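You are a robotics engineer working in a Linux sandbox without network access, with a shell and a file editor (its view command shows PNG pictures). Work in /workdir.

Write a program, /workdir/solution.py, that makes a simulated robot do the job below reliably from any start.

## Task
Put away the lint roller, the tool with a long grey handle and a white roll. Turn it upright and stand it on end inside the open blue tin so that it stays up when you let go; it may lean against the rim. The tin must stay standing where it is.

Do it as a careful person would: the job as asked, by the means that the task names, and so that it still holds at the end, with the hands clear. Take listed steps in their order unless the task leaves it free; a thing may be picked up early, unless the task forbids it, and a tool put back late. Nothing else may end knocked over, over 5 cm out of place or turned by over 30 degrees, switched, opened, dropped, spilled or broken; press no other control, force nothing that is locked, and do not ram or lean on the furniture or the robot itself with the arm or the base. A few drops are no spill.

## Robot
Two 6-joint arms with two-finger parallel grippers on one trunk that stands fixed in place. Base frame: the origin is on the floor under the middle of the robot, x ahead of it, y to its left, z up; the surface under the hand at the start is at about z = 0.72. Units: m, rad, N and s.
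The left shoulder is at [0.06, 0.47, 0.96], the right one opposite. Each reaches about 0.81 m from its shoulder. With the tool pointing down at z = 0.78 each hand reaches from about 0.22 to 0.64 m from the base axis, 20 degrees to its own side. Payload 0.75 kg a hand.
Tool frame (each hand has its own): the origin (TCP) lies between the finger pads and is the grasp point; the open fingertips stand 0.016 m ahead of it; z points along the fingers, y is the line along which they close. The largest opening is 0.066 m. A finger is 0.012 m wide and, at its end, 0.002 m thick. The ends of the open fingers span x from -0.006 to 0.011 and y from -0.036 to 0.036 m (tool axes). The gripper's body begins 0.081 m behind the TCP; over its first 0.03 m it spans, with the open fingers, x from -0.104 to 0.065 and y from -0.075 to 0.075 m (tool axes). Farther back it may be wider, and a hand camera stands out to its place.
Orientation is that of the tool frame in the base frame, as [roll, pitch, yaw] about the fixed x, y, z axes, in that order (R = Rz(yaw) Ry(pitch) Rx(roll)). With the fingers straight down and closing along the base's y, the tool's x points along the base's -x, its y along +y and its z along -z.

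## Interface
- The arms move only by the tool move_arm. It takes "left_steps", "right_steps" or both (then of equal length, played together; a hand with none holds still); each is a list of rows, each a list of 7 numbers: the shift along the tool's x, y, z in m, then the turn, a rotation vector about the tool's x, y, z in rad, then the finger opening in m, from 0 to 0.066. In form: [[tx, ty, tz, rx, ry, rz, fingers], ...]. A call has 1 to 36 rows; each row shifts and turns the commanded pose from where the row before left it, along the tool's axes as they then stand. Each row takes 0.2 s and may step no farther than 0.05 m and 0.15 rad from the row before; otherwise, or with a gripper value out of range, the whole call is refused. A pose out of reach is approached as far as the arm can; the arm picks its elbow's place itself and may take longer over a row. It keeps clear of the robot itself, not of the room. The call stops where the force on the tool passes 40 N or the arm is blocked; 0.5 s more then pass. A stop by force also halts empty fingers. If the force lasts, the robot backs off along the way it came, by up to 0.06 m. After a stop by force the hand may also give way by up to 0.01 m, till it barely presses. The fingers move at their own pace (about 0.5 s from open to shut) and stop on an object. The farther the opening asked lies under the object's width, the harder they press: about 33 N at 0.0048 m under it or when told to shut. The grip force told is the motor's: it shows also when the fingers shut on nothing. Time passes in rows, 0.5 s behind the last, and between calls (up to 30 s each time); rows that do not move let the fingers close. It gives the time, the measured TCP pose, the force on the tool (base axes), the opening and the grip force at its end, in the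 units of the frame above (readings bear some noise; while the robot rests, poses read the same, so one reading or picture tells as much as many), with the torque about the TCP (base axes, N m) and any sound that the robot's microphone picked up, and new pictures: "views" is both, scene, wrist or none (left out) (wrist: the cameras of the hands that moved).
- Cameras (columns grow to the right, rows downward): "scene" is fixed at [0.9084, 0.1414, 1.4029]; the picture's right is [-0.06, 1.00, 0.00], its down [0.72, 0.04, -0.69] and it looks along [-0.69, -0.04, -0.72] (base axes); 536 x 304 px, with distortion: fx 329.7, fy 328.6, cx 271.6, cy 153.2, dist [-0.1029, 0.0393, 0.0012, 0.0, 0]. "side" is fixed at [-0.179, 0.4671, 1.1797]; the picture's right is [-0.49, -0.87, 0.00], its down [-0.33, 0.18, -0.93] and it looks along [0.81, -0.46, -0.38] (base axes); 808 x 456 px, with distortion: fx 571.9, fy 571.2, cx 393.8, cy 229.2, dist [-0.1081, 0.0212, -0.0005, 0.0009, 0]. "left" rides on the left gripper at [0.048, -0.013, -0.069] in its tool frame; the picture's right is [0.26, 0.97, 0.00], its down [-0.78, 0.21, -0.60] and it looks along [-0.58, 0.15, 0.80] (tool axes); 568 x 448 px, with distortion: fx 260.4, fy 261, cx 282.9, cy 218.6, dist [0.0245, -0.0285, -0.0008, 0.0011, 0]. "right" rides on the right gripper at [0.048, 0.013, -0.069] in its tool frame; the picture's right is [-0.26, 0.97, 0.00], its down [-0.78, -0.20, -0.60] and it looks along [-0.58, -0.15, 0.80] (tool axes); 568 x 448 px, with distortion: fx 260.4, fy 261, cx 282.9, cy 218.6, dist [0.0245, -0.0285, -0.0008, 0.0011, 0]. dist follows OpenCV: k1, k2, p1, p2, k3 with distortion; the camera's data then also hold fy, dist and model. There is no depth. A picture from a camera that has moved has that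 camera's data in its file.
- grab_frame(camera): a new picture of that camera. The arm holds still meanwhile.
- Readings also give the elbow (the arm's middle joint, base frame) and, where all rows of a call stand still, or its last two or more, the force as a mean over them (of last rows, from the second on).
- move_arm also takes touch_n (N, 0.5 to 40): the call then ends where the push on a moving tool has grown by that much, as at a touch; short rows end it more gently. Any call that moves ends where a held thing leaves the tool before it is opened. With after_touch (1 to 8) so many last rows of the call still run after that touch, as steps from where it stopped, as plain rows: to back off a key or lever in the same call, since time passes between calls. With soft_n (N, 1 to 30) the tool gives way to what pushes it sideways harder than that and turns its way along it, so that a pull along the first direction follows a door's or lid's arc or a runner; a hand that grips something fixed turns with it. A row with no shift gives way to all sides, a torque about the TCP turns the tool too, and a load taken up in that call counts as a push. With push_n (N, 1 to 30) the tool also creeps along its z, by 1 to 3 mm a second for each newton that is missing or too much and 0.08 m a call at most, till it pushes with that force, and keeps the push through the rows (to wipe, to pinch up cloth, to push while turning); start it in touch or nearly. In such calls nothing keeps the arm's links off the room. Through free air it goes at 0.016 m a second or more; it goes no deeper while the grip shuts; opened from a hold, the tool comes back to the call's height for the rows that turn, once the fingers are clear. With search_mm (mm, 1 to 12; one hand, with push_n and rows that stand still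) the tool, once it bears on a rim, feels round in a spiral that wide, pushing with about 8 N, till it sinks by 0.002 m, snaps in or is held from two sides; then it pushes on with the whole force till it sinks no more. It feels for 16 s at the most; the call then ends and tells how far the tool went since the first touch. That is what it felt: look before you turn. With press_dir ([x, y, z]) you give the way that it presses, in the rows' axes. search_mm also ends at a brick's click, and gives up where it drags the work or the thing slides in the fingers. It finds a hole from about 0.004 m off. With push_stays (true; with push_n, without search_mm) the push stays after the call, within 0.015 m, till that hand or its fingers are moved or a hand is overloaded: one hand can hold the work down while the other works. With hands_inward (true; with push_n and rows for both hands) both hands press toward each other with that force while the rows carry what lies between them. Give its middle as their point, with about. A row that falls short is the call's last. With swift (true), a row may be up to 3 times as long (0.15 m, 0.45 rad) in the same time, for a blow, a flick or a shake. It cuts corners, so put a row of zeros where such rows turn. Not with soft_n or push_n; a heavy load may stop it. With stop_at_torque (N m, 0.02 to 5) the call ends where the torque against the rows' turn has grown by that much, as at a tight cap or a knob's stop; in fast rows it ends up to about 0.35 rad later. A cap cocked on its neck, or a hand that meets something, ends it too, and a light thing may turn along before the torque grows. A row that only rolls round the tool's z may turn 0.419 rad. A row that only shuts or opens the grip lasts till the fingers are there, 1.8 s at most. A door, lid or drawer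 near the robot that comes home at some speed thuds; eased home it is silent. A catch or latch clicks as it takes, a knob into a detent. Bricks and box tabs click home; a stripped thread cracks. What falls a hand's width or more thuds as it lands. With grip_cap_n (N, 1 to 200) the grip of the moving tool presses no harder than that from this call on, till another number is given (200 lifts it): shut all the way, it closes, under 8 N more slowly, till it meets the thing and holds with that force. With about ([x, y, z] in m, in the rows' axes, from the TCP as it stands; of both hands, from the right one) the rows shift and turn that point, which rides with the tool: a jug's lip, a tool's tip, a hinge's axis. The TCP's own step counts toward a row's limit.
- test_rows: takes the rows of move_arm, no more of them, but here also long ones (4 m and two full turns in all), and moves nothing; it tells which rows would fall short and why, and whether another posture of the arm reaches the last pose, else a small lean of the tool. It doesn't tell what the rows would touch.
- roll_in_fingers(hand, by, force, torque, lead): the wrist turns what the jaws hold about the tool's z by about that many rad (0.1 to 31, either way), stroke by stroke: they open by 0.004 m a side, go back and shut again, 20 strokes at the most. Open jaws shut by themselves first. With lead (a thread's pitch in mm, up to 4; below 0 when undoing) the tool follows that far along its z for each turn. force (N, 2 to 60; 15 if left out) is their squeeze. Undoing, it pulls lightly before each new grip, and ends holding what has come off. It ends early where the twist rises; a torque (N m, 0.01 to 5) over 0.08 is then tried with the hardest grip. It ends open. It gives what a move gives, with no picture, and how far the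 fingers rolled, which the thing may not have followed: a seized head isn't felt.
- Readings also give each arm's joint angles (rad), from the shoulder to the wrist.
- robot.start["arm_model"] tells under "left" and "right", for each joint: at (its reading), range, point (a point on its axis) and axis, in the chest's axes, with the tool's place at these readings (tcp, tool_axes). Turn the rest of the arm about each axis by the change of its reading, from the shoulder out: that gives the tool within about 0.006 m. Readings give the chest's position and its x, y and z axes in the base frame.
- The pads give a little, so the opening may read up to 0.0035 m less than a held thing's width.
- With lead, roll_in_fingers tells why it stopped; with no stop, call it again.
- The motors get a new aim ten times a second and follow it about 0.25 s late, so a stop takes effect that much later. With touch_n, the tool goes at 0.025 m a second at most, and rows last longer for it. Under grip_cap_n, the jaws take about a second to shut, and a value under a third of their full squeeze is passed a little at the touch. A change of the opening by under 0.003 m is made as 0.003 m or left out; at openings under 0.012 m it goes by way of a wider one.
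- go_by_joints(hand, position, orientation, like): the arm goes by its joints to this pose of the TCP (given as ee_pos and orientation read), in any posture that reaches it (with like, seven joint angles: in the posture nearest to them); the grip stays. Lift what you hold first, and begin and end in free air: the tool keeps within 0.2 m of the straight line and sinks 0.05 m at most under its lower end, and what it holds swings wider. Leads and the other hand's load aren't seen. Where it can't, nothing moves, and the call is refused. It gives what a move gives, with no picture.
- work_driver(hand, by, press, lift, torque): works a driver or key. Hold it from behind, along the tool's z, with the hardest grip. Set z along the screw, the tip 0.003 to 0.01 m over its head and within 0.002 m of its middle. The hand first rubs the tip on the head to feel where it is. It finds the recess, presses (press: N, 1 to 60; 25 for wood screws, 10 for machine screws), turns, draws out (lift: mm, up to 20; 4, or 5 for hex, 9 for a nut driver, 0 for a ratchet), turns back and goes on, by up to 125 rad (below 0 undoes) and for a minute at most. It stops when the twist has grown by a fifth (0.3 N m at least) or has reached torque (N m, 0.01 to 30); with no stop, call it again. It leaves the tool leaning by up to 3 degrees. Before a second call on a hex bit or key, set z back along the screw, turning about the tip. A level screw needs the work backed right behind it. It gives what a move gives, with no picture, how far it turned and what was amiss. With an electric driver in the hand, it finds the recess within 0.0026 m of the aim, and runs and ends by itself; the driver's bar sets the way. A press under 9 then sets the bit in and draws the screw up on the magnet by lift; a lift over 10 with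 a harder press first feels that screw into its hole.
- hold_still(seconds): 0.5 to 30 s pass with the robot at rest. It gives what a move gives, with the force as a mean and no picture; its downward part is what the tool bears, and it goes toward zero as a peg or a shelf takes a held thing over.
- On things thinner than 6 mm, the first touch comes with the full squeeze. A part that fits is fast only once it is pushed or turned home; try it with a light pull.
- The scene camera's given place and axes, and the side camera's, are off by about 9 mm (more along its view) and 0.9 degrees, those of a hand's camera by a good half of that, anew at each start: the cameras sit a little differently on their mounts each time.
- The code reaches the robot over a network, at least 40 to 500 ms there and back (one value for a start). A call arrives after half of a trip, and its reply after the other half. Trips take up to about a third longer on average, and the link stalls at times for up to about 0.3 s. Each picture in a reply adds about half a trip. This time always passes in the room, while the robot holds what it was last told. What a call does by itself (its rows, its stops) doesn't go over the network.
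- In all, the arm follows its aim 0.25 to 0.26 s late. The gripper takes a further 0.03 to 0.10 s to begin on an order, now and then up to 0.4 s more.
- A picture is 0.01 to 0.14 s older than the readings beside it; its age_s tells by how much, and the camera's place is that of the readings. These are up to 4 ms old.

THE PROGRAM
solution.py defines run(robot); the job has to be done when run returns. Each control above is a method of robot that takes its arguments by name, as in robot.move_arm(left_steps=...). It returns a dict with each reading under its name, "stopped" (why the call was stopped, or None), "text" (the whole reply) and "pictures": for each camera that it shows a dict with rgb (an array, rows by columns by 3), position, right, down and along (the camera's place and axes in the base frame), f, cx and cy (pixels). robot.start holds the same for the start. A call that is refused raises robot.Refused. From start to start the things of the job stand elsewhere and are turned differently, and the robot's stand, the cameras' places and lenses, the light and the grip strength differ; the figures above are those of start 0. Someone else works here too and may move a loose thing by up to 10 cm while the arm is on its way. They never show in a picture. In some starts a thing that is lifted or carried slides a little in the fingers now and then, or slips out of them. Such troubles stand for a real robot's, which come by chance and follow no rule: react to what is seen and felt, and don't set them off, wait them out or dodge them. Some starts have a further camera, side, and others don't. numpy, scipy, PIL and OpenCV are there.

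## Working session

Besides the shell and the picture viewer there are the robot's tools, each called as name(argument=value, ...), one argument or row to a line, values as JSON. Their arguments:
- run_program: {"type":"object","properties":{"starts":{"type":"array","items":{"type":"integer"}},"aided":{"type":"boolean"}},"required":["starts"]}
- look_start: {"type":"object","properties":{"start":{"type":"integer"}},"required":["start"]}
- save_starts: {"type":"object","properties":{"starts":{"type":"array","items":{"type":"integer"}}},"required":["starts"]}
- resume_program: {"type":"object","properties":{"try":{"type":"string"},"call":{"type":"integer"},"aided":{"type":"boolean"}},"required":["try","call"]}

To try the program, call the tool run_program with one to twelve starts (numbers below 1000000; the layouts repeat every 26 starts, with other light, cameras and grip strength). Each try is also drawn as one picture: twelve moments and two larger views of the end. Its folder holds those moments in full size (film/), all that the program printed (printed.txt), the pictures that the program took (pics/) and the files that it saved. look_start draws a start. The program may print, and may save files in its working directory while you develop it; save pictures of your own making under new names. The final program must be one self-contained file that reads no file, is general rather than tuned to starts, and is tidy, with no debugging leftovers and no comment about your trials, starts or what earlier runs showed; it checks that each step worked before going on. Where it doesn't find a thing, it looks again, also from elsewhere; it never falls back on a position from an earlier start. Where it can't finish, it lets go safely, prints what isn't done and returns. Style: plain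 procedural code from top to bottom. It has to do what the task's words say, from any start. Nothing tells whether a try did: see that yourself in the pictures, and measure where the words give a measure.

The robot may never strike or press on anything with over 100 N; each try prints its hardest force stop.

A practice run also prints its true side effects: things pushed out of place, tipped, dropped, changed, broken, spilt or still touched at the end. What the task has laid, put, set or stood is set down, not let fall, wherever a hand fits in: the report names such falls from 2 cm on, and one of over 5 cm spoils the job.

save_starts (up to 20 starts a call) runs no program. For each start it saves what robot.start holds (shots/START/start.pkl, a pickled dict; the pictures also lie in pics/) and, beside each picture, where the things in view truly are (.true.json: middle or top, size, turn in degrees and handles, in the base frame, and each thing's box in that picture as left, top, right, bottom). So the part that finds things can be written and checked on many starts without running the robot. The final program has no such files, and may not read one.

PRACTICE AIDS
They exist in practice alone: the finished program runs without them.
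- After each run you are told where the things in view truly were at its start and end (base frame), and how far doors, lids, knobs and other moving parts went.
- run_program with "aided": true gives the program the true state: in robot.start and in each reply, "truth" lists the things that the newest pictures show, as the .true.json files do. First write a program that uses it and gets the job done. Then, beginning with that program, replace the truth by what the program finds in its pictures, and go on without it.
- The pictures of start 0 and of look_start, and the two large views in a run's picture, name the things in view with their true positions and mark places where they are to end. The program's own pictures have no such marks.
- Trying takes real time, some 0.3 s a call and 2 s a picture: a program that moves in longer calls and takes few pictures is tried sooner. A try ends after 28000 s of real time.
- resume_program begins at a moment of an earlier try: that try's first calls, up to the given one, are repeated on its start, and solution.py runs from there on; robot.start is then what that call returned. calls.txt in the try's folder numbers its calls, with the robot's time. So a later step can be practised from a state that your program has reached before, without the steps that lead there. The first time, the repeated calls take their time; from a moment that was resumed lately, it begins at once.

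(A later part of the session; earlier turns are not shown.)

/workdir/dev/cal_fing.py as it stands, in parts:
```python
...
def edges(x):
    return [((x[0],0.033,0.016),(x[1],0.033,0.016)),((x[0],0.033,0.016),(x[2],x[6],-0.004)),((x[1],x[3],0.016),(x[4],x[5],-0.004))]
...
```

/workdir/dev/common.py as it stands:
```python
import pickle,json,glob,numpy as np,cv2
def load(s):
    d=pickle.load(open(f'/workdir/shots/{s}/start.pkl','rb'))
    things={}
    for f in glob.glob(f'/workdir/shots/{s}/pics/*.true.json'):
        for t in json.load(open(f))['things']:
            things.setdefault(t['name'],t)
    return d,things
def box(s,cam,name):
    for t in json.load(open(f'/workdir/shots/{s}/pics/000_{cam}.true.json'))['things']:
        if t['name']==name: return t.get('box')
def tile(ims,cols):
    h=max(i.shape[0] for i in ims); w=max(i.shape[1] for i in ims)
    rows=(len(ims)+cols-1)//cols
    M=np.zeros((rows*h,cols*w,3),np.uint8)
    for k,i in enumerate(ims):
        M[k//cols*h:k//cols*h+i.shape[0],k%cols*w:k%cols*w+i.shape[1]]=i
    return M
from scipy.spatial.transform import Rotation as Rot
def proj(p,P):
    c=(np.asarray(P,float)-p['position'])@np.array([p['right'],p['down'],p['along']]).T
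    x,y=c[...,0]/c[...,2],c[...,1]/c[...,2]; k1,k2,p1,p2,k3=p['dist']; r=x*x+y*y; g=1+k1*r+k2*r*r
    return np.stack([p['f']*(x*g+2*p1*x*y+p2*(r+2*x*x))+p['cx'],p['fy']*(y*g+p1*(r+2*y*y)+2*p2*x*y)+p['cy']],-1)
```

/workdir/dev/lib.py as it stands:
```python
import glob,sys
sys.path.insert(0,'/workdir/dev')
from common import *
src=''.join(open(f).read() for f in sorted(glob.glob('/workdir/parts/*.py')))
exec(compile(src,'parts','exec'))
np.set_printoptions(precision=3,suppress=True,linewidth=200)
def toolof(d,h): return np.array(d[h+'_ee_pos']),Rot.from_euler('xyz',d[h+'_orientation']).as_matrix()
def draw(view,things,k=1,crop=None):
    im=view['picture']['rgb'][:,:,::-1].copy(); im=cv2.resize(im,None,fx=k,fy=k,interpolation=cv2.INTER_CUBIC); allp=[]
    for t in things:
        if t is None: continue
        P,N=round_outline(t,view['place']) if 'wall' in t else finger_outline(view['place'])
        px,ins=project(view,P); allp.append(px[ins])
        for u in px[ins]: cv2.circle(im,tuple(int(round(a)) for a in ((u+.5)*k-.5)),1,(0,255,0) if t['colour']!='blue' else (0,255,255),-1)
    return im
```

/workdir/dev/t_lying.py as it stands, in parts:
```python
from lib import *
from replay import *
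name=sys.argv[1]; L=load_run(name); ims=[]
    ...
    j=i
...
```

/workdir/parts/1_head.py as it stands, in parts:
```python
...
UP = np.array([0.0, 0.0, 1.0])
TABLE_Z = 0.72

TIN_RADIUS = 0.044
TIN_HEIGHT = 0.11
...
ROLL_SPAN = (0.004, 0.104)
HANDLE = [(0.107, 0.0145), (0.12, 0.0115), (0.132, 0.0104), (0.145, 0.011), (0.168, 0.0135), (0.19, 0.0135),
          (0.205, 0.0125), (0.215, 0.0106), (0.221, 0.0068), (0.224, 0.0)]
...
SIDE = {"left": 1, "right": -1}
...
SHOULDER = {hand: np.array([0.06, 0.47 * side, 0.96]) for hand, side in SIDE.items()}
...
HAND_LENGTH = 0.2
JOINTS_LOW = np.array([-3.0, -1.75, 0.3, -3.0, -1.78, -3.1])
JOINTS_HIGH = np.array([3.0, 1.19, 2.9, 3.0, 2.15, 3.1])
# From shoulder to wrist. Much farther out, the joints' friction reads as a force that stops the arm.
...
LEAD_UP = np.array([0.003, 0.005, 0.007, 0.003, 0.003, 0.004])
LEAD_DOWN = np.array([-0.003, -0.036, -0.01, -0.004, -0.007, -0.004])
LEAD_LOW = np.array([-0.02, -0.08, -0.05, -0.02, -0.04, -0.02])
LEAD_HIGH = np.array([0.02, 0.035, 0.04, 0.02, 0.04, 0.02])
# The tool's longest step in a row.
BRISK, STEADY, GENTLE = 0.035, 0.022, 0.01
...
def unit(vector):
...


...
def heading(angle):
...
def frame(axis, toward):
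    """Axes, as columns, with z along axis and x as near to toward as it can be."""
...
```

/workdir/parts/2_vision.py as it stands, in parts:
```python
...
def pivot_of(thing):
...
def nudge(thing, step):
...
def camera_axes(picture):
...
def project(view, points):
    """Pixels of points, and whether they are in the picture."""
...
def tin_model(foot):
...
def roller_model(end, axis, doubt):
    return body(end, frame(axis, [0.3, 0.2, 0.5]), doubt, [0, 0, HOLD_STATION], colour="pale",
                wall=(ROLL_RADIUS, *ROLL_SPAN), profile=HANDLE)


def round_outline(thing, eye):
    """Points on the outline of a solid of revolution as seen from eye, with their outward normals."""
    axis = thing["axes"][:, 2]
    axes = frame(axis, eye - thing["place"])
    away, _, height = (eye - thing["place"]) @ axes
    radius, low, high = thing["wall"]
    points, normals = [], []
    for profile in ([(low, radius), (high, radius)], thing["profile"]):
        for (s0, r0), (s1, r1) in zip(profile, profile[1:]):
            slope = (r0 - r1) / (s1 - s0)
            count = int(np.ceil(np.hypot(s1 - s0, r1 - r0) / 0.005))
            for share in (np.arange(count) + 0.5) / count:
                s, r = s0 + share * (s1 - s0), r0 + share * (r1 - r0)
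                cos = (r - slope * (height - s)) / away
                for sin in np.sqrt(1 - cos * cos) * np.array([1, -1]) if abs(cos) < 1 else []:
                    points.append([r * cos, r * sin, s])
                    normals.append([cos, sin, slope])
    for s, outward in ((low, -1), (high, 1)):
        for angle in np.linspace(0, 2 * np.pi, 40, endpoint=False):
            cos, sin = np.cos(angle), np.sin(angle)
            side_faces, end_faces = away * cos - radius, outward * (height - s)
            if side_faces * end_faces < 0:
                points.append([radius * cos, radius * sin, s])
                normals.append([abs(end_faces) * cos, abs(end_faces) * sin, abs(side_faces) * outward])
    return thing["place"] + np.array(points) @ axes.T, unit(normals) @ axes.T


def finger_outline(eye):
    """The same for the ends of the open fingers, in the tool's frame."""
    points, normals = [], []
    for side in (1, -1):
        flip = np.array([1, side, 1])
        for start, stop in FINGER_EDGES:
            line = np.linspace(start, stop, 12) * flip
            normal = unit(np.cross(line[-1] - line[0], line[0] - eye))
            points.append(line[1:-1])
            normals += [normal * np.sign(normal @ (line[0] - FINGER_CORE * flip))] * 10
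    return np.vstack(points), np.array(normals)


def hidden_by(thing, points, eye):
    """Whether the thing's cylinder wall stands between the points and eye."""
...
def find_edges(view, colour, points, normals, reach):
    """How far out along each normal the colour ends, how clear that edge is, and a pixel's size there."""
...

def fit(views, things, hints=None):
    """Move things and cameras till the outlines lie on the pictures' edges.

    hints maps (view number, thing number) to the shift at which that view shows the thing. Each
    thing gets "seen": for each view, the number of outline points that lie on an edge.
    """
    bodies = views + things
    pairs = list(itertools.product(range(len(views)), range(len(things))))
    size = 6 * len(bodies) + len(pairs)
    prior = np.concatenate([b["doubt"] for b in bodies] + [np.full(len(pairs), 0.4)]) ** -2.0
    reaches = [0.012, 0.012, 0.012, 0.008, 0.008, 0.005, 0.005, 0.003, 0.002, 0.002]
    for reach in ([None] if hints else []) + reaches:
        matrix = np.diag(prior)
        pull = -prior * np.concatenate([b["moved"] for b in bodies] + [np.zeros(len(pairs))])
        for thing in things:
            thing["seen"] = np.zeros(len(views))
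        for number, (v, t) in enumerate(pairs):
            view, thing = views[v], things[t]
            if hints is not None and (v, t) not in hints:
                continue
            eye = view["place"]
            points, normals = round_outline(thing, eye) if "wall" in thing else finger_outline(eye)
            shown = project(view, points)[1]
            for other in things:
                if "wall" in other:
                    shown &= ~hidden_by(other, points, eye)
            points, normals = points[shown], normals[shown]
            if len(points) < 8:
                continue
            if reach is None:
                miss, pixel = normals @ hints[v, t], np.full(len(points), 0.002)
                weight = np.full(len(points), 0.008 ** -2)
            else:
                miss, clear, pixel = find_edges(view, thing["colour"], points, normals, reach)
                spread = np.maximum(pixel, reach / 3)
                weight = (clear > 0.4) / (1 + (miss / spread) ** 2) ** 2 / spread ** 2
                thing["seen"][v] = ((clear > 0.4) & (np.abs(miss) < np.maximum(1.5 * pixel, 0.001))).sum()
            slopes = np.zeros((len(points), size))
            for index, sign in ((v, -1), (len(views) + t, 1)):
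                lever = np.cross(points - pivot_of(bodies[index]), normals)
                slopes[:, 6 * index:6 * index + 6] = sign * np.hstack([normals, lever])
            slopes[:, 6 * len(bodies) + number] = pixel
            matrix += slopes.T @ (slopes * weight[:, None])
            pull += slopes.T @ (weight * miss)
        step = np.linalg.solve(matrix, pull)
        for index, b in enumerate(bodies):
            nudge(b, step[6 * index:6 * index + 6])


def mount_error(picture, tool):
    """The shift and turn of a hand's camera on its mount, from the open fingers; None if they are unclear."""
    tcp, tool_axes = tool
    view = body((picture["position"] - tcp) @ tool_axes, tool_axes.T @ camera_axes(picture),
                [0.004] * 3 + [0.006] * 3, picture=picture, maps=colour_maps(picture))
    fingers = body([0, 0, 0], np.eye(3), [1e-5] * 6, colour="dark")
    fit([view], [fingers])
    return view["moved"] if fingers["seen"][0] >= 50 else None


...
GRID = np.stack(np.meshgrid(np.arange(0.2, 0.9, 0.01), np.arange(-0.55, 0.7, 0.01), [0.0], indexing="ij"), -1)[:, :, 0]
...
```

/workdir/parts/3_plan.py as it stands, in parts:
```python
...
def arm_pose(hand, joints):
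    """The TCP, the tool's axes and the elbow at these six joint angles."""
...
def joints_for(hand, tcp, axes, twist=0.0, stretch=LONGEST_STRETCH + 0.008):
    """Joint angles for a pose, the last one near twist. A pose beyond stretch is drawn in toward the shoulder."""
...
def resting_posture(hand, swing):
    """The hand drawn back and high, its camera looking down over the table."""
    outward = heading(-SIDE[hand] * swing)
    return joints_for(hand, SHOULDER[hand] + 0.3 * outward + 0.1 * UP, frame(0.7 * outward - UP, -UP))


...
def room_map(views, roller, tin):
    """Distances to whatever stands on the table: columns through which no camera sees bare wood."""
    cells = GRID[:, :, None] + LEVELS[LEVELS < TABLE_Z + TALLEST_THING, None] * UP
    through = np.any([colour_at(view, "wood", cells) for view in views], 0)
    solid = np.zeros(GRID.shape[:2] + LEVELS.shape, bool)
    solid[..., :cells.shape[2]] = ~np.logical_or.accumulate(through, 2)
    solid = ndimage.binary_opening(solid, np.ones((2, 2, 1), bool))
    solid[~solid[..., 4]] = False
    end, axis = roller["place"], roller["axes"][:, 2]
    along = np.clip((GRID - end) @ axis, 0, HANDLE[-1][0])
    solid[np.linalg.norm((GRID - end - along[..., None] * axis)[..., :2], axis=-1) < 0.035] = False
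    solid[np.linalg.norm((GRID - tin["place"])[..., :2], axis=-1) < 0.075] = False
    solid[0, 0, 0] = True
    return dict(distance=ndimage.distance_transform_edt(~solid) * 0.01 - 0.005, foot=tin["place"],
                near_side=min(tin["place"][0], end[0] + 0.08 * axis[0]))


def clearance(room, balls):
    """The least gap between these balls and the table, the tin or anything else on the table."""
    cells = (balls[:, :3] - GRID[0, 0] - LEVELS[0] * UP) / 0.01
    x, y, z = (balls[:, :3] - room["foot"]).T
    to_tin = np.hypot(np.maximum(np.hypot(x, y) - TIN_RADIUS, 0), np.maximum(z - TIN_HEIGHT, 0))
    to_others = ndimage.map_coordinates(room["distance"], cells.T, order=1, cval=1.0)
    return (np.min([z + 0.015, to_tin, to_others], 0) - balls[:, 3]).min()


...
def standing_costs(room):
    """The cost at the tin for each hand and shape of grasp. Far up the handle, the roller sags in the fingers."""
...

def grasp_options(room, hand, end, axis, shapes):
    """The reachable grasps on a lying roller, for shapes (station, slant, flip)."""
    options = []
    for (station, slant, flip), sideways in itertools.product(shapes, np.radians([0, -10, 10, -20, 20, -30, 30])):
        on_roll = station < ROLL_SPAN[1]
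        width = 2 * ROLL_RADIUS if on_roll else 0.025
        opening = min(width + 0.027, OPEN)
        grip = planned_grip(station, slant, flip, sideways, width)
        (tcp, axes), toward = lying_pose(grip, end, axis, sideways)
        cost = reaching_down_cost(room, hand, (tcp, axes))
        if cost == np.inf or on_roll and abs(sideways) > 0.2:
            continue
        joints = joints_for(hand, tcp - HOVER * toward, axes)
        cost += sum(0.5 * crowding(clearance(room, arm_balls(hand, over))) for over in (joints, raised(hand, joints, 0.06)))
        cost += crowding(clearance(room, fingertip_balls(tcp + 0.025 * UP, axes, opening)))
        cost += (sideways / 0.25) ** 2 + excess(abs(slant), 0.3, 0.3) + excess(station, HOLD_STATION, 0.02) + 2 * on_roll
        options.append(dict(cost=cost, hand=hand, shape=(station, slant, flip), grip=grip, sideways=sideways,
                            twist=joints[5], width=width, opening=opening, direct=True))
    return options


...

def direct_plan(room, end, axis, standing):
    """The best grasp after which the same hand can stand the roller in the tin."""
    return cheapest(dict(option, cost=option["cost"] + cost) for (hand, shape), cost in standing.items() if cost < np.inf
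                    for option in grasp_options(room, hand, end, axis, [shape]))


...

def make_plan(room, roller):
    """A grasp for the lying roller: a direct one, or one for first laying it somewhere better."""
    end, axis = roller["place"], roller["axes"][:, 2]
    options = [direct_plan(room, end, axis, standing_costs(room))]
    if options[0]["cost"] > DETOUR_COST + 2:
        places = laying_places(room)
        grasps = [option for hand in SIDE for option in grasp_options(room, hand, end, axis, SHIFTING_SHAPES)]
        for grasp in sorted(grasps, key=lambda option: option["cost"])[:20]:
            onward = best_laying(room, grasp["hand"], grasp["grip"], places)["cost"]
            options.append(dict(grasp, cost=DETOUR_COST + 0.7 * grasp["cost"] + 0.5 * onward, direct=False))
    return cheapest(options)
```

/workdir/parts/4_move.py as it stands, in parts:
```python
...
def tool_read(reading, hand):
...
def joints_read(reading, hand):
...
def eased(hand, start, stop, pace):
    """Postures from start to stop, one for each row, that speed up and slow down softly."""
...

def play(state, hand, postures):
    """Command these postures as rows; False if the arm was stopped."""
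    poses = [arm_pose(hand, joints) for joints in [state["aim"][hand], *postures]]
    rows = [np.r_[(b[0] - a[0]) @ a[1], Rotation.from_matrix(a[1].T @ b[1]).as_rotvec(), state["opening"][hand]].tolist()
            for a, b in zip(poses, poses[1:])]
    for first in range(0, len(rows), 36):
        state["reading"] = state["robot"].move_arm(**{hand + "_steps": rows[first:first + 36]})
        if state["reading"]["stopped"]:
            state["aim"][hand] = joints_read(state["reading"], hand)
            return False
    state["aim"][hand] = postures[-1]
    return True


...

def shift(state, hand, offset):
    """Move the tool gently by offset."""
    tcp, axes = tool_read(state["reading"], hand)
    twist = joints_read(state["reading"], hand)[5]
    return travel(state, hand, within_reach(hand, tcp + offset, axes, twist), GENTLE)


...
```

View /workdir/dev/z.png

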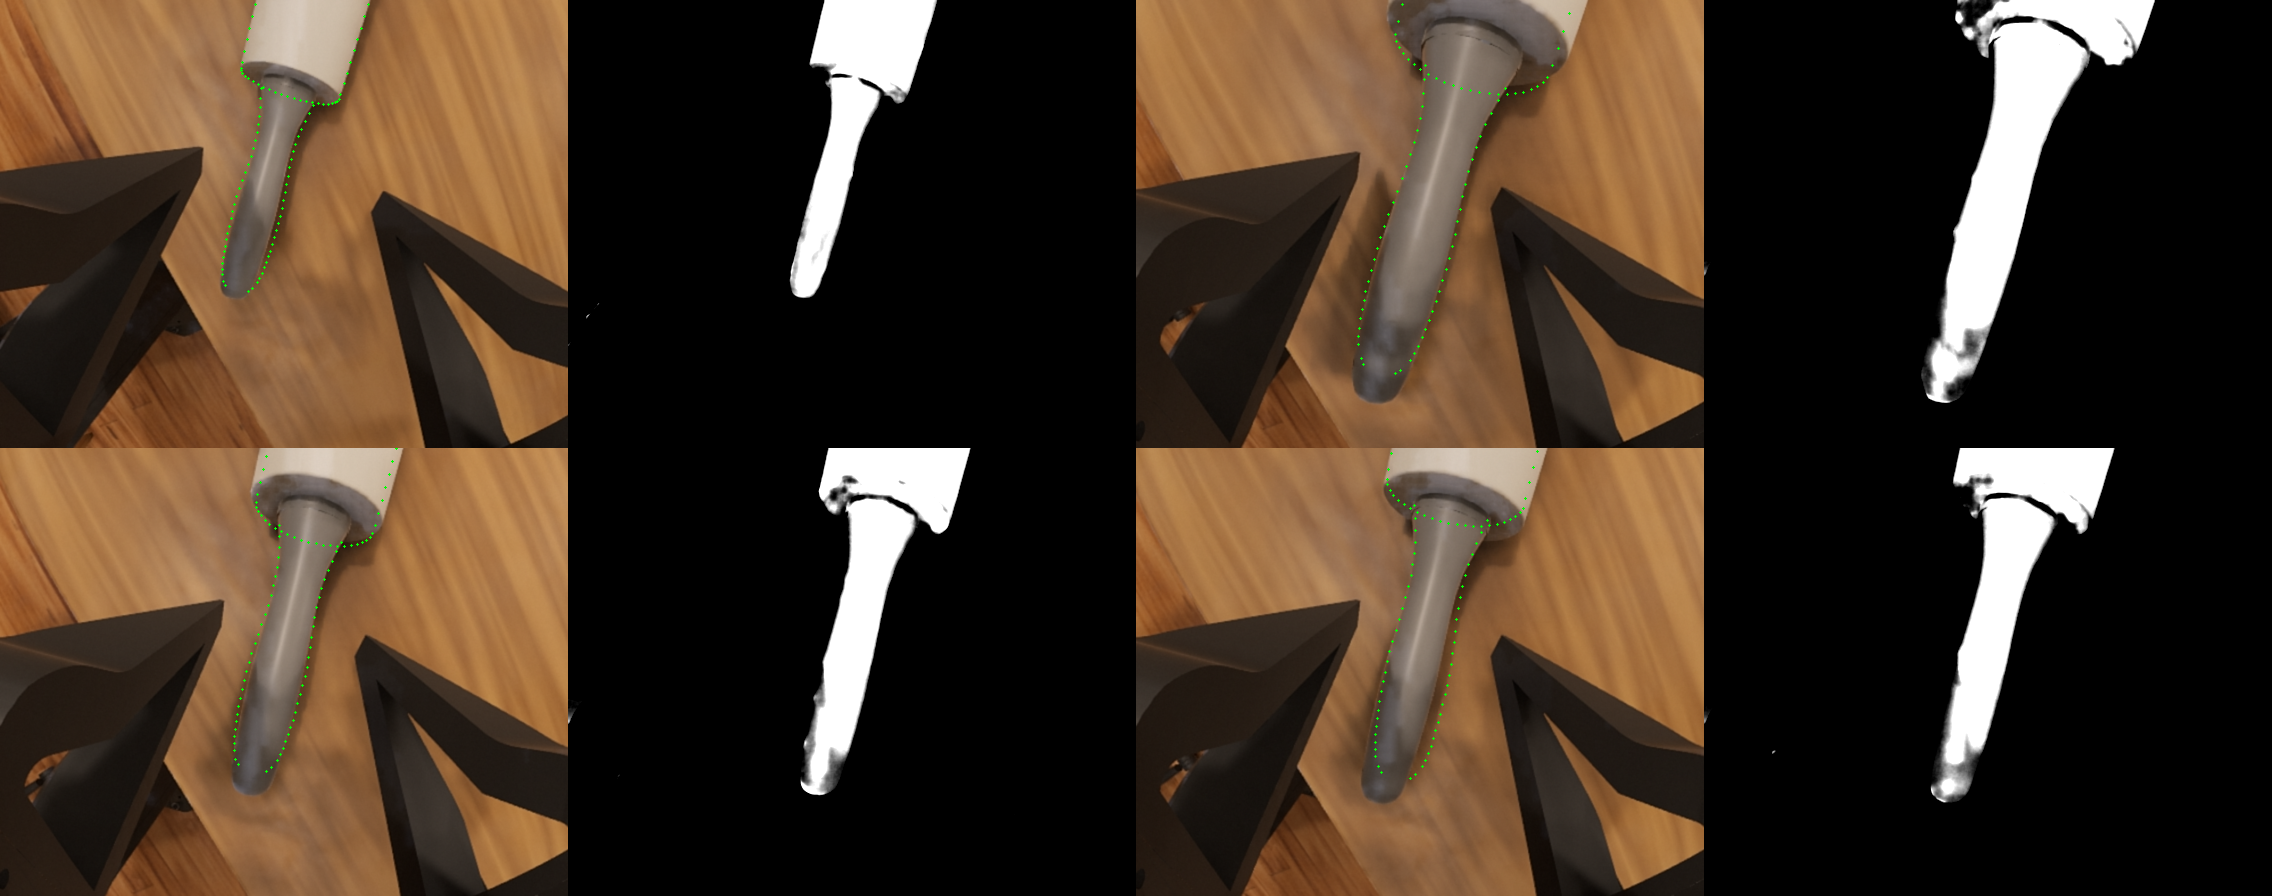

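```bash
cd /workdir && cp -r parts dev/parts_v2 && python - <<'E'
p='parts/1_head.py'; s=open(p).read()
old=s[s.index("HANDLE = ["):s.index("HOLD_STATION")]
new='''# The handle is flattened: each station has its largest and its smallest radius.
HANDLE = [(0.107, 0.0145, 0.0145), (0.12, 0.0115, 0.0105), (0.132, 0.0104, 0.0085), (0.145, 0.011, 0.0085),
          (0.168, 0.0135, 0.0095), (0.19, 0.0135, 0.0095), (0.205, 0.0125, 0.009), (0.215, 0.0106, 0.008),
          (0.221, 0.0068, 0.006), (0.224, 0.0, 0.0)]
'''
s=s.replace(old,new); open(p,'w').write(s)

p='parts/2_vision.py'; s=open(p).read()
old=s[s.index("def round_outline"):s.index("def finger_outline")]
new='''def round_outline(thing, eye):
    """The outline of a round solid seen from eye: points, outward normals, and how far it is flattened there."""
    axis = thing["axes"][:, 2]
    axes = frame(axis, eye - thing["place"])
    away, _, height = (eye - thing["place"]) @ axes
    radius, low, high = thing["wall"]
    rows = []
    for profile in ([(low, radius, radius), (high, radius, radius)], thing["profile"]):
        for start, stop in zip(np.array(profile), np.array(profile[1:])):
            length, growth, _ = stop - start
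            count = int(np.ceil(np.hypot(length, growth) / 0.005))
            for s, r, least in np.linspace(start, stop, 2 * count + 1)[1::2]:
                cos = (r + growth / length * (height - s)) / away
                for sin in np.sqrt(1 - cos * cos) * np.array([1, -1]) if abs(cos) < 1 else []:
                    rows.append([r * cos, r * sin, s, cos, sin, -growth / length, r - least])
    for s, outward in ((low, -1), (high, 1)):
        for angle in np.linspace(0, 2 * np.pi, 40, endpoint=False):
            cos, sin = np.cos(angle), np.sin(angle)
            side_faces, end_faces = away * cos - radius, outward * (height - s)
            if side_faces * end_faces < 0:
                rows.append([radius * cos, radius * sin, s, cos, sin, outward * abs(side_faces / end_faces), 0])
    rows = np.array(rows)
    return thing["place"] + rows[:, :3] @ axes.T, unit(rows[:, 3:6]) @ axes.T, rows[:, 6]


'''
s=s.replace(old,new)
s=s.replace("    return np.vstack(points), np.array(normals)\n","    return np.vstack(points), np.array(normals), np.zeros(len(normals))\n")
old=s[s.index("def fit(views"):s.index("def mount_error")]
new='''def fit(views, things, hints=None):
    """Move things and cameras till the outlines lie on the pictures' edges.

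    hints maps (view number, thing number) to the shift at which that view shows the thing. Each
    such pair has two unknowns of its own: the blur of its edges and how flat the thing looks. Each
    thing gets "seen": for each view, the number of outline points that lie on an edge.
    """
    bodies = views + things
    pairs = list(itertools.product(range(len(views)), range(len(things))))
    first = 6 * len(bodies)
    looks = np.zeros((len(pairs), 2))
    prior = np.concatenate([b["doubt"] for b in bodies] + [[0.4, 0.3]] * len(pairs)) ** -2.0
    reaches = [0.012, 0.012, 0.012, 0.008, 0.008, 0.005, 0.005, 0.003, 0.002, 0.002]
    for reach in ([None] if hints else []) + reaches:
        matrix = np.diag(prior)
        pull = -prior * np.concatenate([b["moved"] for b in bodies] + list(looks))
        for thing in things:
            thing["seen"] = np.zeros(len(views))
        for number, (v, t) in enumerate(pairs):
            view, thing = views[v], things[t]
            if hints is not None and (v, t) not in hints:
                continue
            eye = view["place"]
            points, normals, flat = round_outline(thing, eye) if "wall" in thing else finger_outline(eye)
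            points = points - (0.4 + looks[number, 1]) * flat[:, None] * normals
            shown = project(view, points)[1]
            for other in things:
                if "wall" in other:
                    shown &= ~hidden_by(other, points, eye)
            points, normals, flat = points[shown], normals[shown], flat[shown]
            if len(points) < 8:
                continue
            if reach is None:
                miss, pixel = normals @ hints[v, t], np.full(len(points), 0.002)
                weight = np.full(len(points), 0.008 ** -2)
            else:
                miss, clear, pixel = find_edges(view, thing["colour"], points, normals, reach)
                spread = np.maximum(pixel, reach / 3)
                weight = (clear > 0.4) / (1 + (miss / spread) ** 2) ** 2 / spread ** 2
                thing["seen"][v] = ((clear > 0.4) & (np.abs(miss) < np.maximum(1.5 * pixel, 0.001))).sum()
            slopes = np.zeros((len(points), len(prior)))
            for index, sign in ((v, -1), (len(views) + t, 1)):
                lever = np.cross(points - pivot_of(bodies[index]), normals)
                slopes[:, 6 * index:6 * index + 6] = sign * np.hstack([normals, lever])
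            slopes[:, first + 2 * number:first + 2 * number + 2] = np.c_[pixel, -flat]
            matrix += slopes.T @ (slopes * weight[:, None])
            pull += slopes.T @ (weight * miss)
        step = np.linalg.solve(matrix, pull)
        for index, b in enumerate(bodies):
            nudge(b, step[6 * index:6 * index + 6])
        looks[:, 1] = np.clip(looks[:, 1] + step[first + 1::2], -0.7, 0.9)


'''
s=s.replace(old,new); open(p,'w').write(s)
E
cd dev && sed -i 's/P,N=round_outline/P,N,_=round_outline/' lib.py && python t_lying.py 008_start25 13 19 24 77 83 88 132 142 160 171 && python t_lying.py 008_start25 126 137 166 176; python -c "
import pickle;d=pickle.load(open('../shots/0/start.pkl','rb'));print([j['range'] for j in d['arm_model']['left']['joints']] if 'joints' in d['arm_model']['left'] else d['arm_model']['left'])"; ls ../runs/007_start0 ../runs/008_start1
```

```text
13 [102.  84. 127.] [ 1.   1.  -2.1 -2.  -0.   3.4] [48. 36. 84.]
19 [100.  75. 123.] [ 0.7  1.3 -3.3 -1.4  0.8  3.1] [ 0. 35. 84.]
24 [ 94.  91. 114.] [ 0.7  1.6 -3.1 -1.1  0.6  3. ] [ 0. 35. 84.]
77 [ 92. 109. 120.] [ 0.7  1.1 -3.5 -0.   0.6  2.9] [ 0. 38. 84.]
83 [ 91.  93. 100.] [ 2.3  1.1 -3.4 -0.5  1.4  3.5] [ 0. 37. 84.]
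88 [89. 97. 80.] [ 0.7  1.2 -1.7 -0.5  1.3  2.7] [ 0. 36. 84.]
132 [49. 66. 86.] [-1.1  1.2 -0.5 -2.4  2.1  1.1] [ 0. 37. 84.]
142 [47. 74. 76.] [-1.9  1.6  1.1 -0.4  0.2  2. ] [ 0. 37. 84.]
160 [ 79.  82. 115.] [ 0.5  0.1 -5.5 -0.4 -0.3  2.1] [ 0. 35. 84.]
171 [49. 68. 86.] [-1.3  1.6 -1.8 -1.   0.9  1.4] [ 0. 38. 84.]
126 [ 77. 103. 111.] [ 1.1  0.5 -5.8 -0.2 -0.6  2.4] [ 0. 36. 84.]
137 [50. 66. 80.] [-2.   1.6  1.3 -0.9  0.7  1.6] [ 0. 37. 84.]
166 [57. 64. 91.] [-0.2  0.4 -2.6 -1.9  1.5  1.4] [ 0. 38. 84.]
176 [51. 82. 81.] [-1.4  1.3 -1.4 -3.8  3.1  1.3] [ 0. 36. 84.]
{'at': [0.37542, 0.24365, 0.0, 1.61042, -0.00017, 1.30202, 0.37437], 'range': [[-3.05433, 3.05433], [-1.81514, 1.22173], [0.0, 0.0], [0.03491, 3.10669], [-3.05433, 3.05433], [-1.8326, 2.19911], [-3.05433, 3.05433]], 'point': [[0.06, 0.47, -0.0481], [0.06, 0.47, 0.0], [0.06, 0.47, 0.0], [0.1811, 0.4223, 0.2768], [0.3598, 0.3519, 0.2209], [0.4491, 0.3167, 0.1929], [0.4477, 0.3173, 0.0882]], 'axis': [[0.0, 0.0, -1.0], [0.3666, 0.9304, 0.0], [0.0, 0.0, 0.0], [0.3666, 0.9304, 0.0], [-0.8933, 0.352, 0.2795], [0.3666, 0.9304, 0.0002], [0.0135, -0.0055, 0.9999]], 'slides': [False, False, False, False, False, False, False], 'tcp': [0.4465, 0.3178, -0.0068], 'tool_axes': [[-0.9999, 0.0002, 0.0127], [0.0003, 1.0, 0.0055], [-0.0127, 0.0055, -0.9999]]}
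../runs/007_start0:
calls.txt
film.png
log.pkl
printed.txt
solution.py
trace.txt

../runs/008_start1:
calls.txt
film
film.png
log.pkl
pics
printed.txt
solution.py
trace.txt
```

View /workdir/dev/z.png

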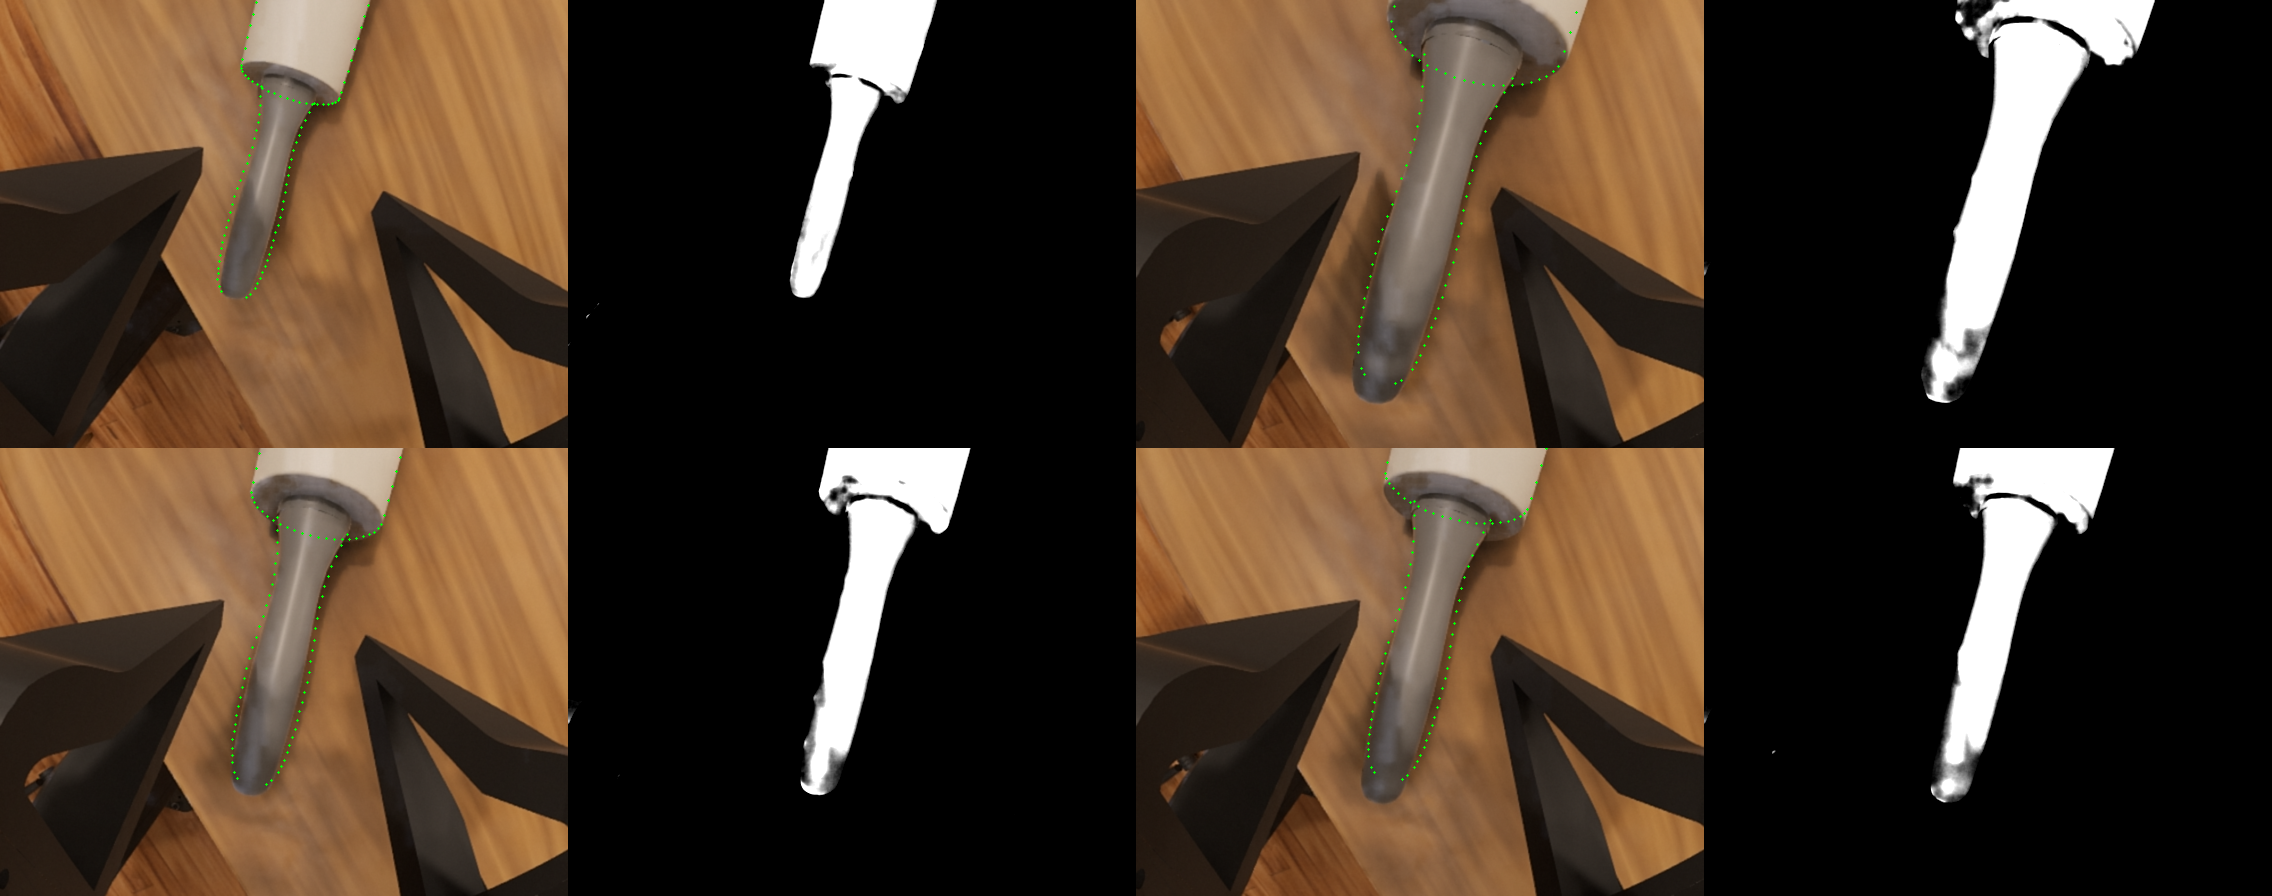

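```bash
cd /workdir/dev && cat > t_rest.py <<'E'
from lib import *
d,_=load(0)
T=[load(s)[1] for s in range(26)]
for h in SIDE:
    p=d['pictures'][h]; tcp,A=toolof(d,h); cp=(p['position']-tcp)@A; cA=A.T@camera_axes(p)
    m=np.zeros((448,568),np.uint8)
    for poly in ([(0,175),(206,145),(206,170),(60,448),(0,448)],[(368,210),(385,188),(568,285),(568,448),(430,448)]): cv2.fillPoly(m,[np.array(poly)],1)
    if h=='right': m=m[:,::-1]
    for sw,r,z,pit in [(.5,.3,.1,35),(.5,.3,.1,20),(.5,.25,.15,20),(.5,.25,.15,25),(.5,.22,.2,22),(.6,.25,.15,22),(.7,.25,.15,22),(.6,.3,.15,18),(.6,.3,.2,15),(.7,.3,.15,18)]:
        o=heading(-SIDE[h]*sw); q=joints_for(h,SHOULDER[h]+r*o+z*UP,frame(np.tan(np.radians(pit))*o-UP,-UP)); t,B,el=arm_pose(h,q)
        v=dict(place=t+B@cp,axes=B@cA,picture=p)
        def vis(P):
            px,ins=project(v,P); px=(px*ins[:,None]).astype(int); return (ins&(m[px[:,1],px[:,0]]==0)).mean()
        tin=[vis(round_outline(tin_model(np.r_[x['pegs tin']['centre'][:2],.72]),v['place'])[0]) for x in T]
        rol=[vis(np.array(x['lint roller']['centre'])+np.linspace(-.11,.11,9)[:,None]*heading(np.radians(x['lint roller']['yaw']))) for x in T]
        near=vis(np.array([[x,y*SIDE[h],.73] for x in (.34,.37,.4) for y in np.arange(0,.5,.05)]))
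        up=[vis(np.r_[x['pegs tin']['centre'][:2],.72]+np.linspace(.11,.22,6)[:,None]*UP) for x in T]
        print(h,sw,r,z,pit,'tin %.2f min %.2f rol %.2f near %.2f up %.2f'%(np.mean(tin),np.min(tin),np.mean(rol),near,np.mean(up)),q,el)
E
python t_rest.py
```

```text
left 0.5 0.3 0.1 35 tin 0.93 min 0.71 rol 0.83 near 0.03 up 0.72 [-0.5   -0.578  2.215  0.     0.893  0.   ] [-0.04   0.525  1.244]
left 0.5 0.3 0.1 20 tin 0.59 min 0.00 rol 0.97 near 0.77 up 0.17 [-0.5   -0.421  2.026  0.     1.188  0.   ] [0.    0.503 1.258]
left 0.5 0.25 0.15 20 tin 0.57 min 0.00 rol 0.97 near 0.93 up 0.13 [-0.5   -0.576  1.966  0.     1.403  0.   ] [-0.04   0.524  1.244]
left 0.5 0.25 0.15 25 tin 0.78 min 0.18 rol 1.00 near 0.77 up 0.35 [-0.5   -0.633  2.022 -0.     1.316  0.   ] [-0.054  0.532  1.237]
left 0.5 0.22 0.2 22 tin 0.72 min 0.02 rol 1.00 near 0.93 up 0.28 [-0.5   -0.649  1.843  0.     1.564  0.   ] [-0.057  0.534  1.235]
left 0.6 0.25 0.15 22 tin 0.61 min 0.14 rol 0.99 near 0.87 up 0.32 [-0.6   -0.599  1.988 -0.     1.368  0.   ] [-0.039  0.538  1.241]
left 0.7 0.25 0.15 22 tin 0.67 min 0.00 rol 1.00 near 0.87 up 0.45 [-0.7   -0.599  1.988  0.     1.368  0.   ] [-0.032  0.547  1.241]
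left 0.6 0.3 0.15 18 tin 0.62 min 0.13 rol 0.99 near 0.77 up 0.34 [-0.6   -0.39   1.827  0.     1.391  0.   ] [0.011 0.503 1.26 ]
left 0.6 0.3 0.2 15 tin 0.65 min 0.14 rol 0.99 near 0.80 up 0.37 [-0.6   -0.32   1.588  0.     1.613  0.   ] [0.029 0.491 1.263]
left 0.7 0.3 0.15 18 tin 0.64 min 0.00 rol 1.00 near 0.77 up 0.43 [-0.7   -0.39   1.827 -0.     1.391  0.   ] [0.015 0.508 1.26 ]
right 0.5 0.3 0.1 35 tin 0.90 min 0.61 rol 0.96 near 0.03 up 0.74 [ 0.5   -0.578  2.215 -0.     0.893  0.   ] [-0.04  -0.525  1.244]
right 0.5 0.3 0.1 20 tin 0.69 min 0.15 rol 0.56 near 0.77 up 0.31 [ 0.5   -0.421  2.026 -0.     1.188  0.   ] [ 0.    -0.503  1.258]
right 0.5 0.25 0.15 20 tin 0.69 min 0.12 rol 0.56 near 0.93 up 0.29 [ 0.5   -0.576  1.966 -0.     1.403  0.   ] [-0.04  -0.524  1.244]
right 0.5 0.25 0.15 25 tin 0.84 min 0.40 rol 0.82 near 0.77 up 0.42 [ 0.5   -0.633  2.022  0.     1.316  0.   ] [-0.054 -0.532  1.237]
right 0.5 0.22 0.2 22 tin 0.80 min 0.30 rol 0.74 near 0.93 up 0.40 [ 0.5   -0.649  1.843 -0.     1.564  0.   ] [-0.057 -0.534  1.235]
right 0.6 0.25 0.15 22 tin 0.79 min 0.37 rol 0.38 near 0.87 up 0.61 [ 0.6   -0.599  1.988  0.     1.368 -0.   ] [-0.039 -0.538  1.241]
right 0.7 0.25 0.15 22 tin 0.94 min 0.58 rol 0.34 near 0.87 up 0.76 [ 0.7   -0.599  1.988 -0.     1.368  0.   ] [-0.032 -0.547  1.241]
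right 0.6 0.3 0.15 18 tin 0.80 min 0.38 rol 0.38 near 0.77 up 0.57 [ 0.6   -0.39   1.827 -0.     1.391  0.   ] [ 0.011 -0.503  1.26 ]
right 0.6 0.3 0.2 15 tin 0.83 min 0.40 rol 0.39 near 0.80 up 0.65 [ 0.6   -0.32   1.588 -0.     1.613  0.   ] [ 0.029 -0.491  1.263]
right 0.7 0.3 0.15 18 tin 0.94 min 0.56 rol 0.33 near 0.77 up 0.74 [ 0.7   -0.39   1.827  0.     1.391  0.   ] [ 0.015 -0.508  1.26 ]
```

```bash
cd /workdir && python - <<'E'
def sub(p,pairs):
    s=open(p).read()
    for a,b in pairs:
        if isinstance(a,tuple): a=s[s.index(a[0]):s.index(a[1])]
        assert s.count(a)==1,(p,a)
        s=s.replace(a,b)
    open(p,'w').write(s)
sub('parts/1_head.py',[
('''JOINTS_LOW = np.array([-3.0, -1.75, 0.3, -3.0, -1.78, -3.1])
JOINTS_HIGH = np.array([3.0, 1.19, 2.9, 3.0, 2.15, 3.1])''','''JOINTS_LOW = np.array([-3.0, -1.75, 0.3, -3.0, -1.78, -3.01])
JOINTS_HIGH = np.array([3.0, 1.19, 2.9, 3.0, 2.15, 3.01])'''),
('''LEAD_LOW = np.array([-0.02, -0.08, -0.05, -0.02, -0.04, -0.02])
LEAD_HIGH = np.array([0.02, 0.035, 0.04, 0.02, 0.04, 0.02])
''','''LEAD_LOW = np.array([-0.004, -0.08, -0.05, -0.005, -0.04, -0.005])
LEAD_HIGH = np.array([0.004, 0.035, 0.04, 0.005, 0.04, 0.005])
BEARS_WEIGHT = np.array([False, True, True, False, True, False])
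'''),
('TABLE_Z = 0.72\n','TABLE_Z = 0.72\nTABLE_NEAR_EDGE = 0.36\n')])
sub('parts/3_plan.py',[
('SHOULDER[hand] + 0.3 * outward + 0.1 * UP, frame(0.7 * outward - UP, -UP)','SHOULDER[hand] + 0.22 * outward + 0.2 * UP, frame(0.53 * outward - UP, -UP)'),
('''    solid = ndimage.binary_opening''','''    solid[GRID[..., 0] < TABLE_NEAR_EDGE] = False
    solid = ndimage.binary_opening'''),
('''foot=tin["place"],
''','''foot=tin["place"], top=TIN_HEIGHT,
'''),
('np.maximum(z - TIN_HEIGHT, 0))','np.maximum(z - room["top"], 0))'),
('''def grasp_options(room, hand, end, axis, shapes):
    """The reachable grasps on a lying roller, for shapes (station, slant, flip)."""''','''def grasp_options(room, hand, end, axis, shapes, failed):
    """The reachable grasps of these shapes on a lying roller; those like one that has failed cost more."""'''),
('''        options.append(dict(cost=cost, hand=hand, shape''','''        cost += sum(3 * np.exp(-np.sum((axes - earlier["axes"]) ** 2) / 0.1) for earlier in failed)
        options.append(dict(cost=cost, hand=hand, axes=axes, shape'''),
('def direct_plan(room, end, axis, standing):','def direct_plan(room, end, axis, standing, failed=()):'),
('grasp_options(room, hand, end, axis, [shape]))','grasp_options(room, hand, end, axis, [shape], failed))'),
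('def make_plan(room, roller):','def make_plan(room, roller, failed):'),
('standing_costs(room))]','standing_costs(room), failed)]'),
('SHIFTING_SHAPES)]','SHIFTING_SHAPES, failed)]'),
])
sub('parts/4_move.py',[
(('def play(','def shift('),'''def play(state, hand, postures, lead=0.0):
    """Command these postures as rows; False if the arm was stopped or fell short."""
    poses = [arm_pose(hand, joints) for joints in [state["aim"][hand], *postures]]
    rows = [np.r_[(b[0] - a[0]) @ a[1], Rotation.from_matrix(a[1].T @ b[1]).as_rotvec(), state["opening"][hand]].tolist()
            for a, b in zip(poses, poses[1:])]
    for first in range(0, len(rows), 36):
        reading = state["reading"] = state["robot"].move_arm(**{hand + "_steps": rows[first:first + 36]})
        if reading["stopped"] or "out of reach" in reading["text"]:
            state["aim"][hand] = joints_read(reading, hand) + (0 if reading["stopped"] else lead)
            return False
    state["aim"][hand] = postures[-1]
    return True


def travel(state, hand, target, pace):
    """Turn the joints to target, each command leading its joint by what holds it back; True on arrival."""
    target = np.clip(target, JOINTS_LOW, JOINTS_HIGH)
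    for _ in range(3):
        now = joints_read(state["reading"], hand)
        lead = np.clip(state["aim"][hand] - now, LEAD_LOW, LEAD_HIGH)
        # A joint that bears no weight rests close to its command, which keeps the reckoned command from drifting.
        aim = state["aim"][hand] = np.where(BEARS_WEIGHT, state["aim"][hand], now + lead)
        lead = np.where(target > now + 0.002, np.maximum(lead, LEAD_UP), lead)
        lead = np.where(target < now - 0.002, np.minimum(lead, LEAD_DOWN), lead)
        postures = eased(hand, aim, now + lead, BRISK) + eased(hand, now + lead, target + lead, pace)
        if play(state, hand, postures, lead) or state["reading"]["stopped"]:
            break
    miss = np.linalg.norm(tool_read(state["reading"], hand)[0] - arm_pose(hand, target)[0])
    return miss < 0.04 and not state["reading"]["stopped"]


'''),
])
E
cd dev; python - <<'E'
import pickle
L=pickle.load(open('../runs/008_start1/log.pkl','rb'))
print(L[36][2]['text'][850:]); print(L[36][2].keys())
for i in (40,41,42,43,44): print(i,[l for l in L[i][2]['text'].split('\n') if 'reach' in l or 'row' in l])
import glob,collections
c=collections.Counter()
for f in glob.glob('../runs/*/log.pkl'):
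    try: L=pickle.load(open(f,'rb'))
    except Exception as e: print(f,e); continue
    for e in L:
        try: r=e[2]
        except Exception: continue
        if isinstance(r,dict):
            for l in r.get('text','').split('\n'):
                if not l.startswith(('left_','right_','clock','chest','left joints','right joints')): 
                    import re; c[re.sub(r'[-\d.]+','N',l)[:220]]+=1
for k,v in c.most_common(30): print(v,k)
E
```

```text
 0.0, 0.9601]
chest axes: [[1.0, 0.0, 0.0], [0.0, 1.0, 0.0], [0.0, 0.0, 1.0]]
dict_keys(['stopped', 'text', 'clock', 'left_ee_pos', 'left_orientation', 'left_wrist_force', 'left_torque', 'left_finger_gap', 'left_grip_force', 'left_joint angles', 'left_elbow', 'left hand out of reach, approached as far as the arm can', 'right_ee_pos', 'right_orientation', 'right_wrist_force', 'right_torque', 'right_finger_gap', 'right_grip_force', 'right_joint angles', 'right_elbow', "left joints allow a turn about the tool's z of", 'chest position', 'chest axes', 'truth', 'pictures'])
40 []
41 []
42 []
43 []
44 []
590 taken
265 stops so far: N, the hardest at N N
74 left hand out of reach, approached as far as the arm can: row N (row N: joint N at its end (N is at the shoulder); short by N m and N rad)
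7 left hand out of reach, approached as far as the arm can: row N (row N: joint N, N at its end (N is at the shoulder); short by N m and N rad)
3 stopped in row N (left hand): the force on the tool passed its limit at N N (the readings are from after the stop); the commanded pose is now the measured one
1 left hand out of reach, approached as far as the arm can: row N (row N: joint N, N, N at its end (N is at the shoulder); short by N m and N rad)
1 left hand out of reach, approached as far as the arm can: row N (row N: the arm can't take that pose from this posture; short by N m and N rad)
1 heard: thud
1 stopped in row N (left hand): the held thing left the tool; the commanded pose is now the measured one
```

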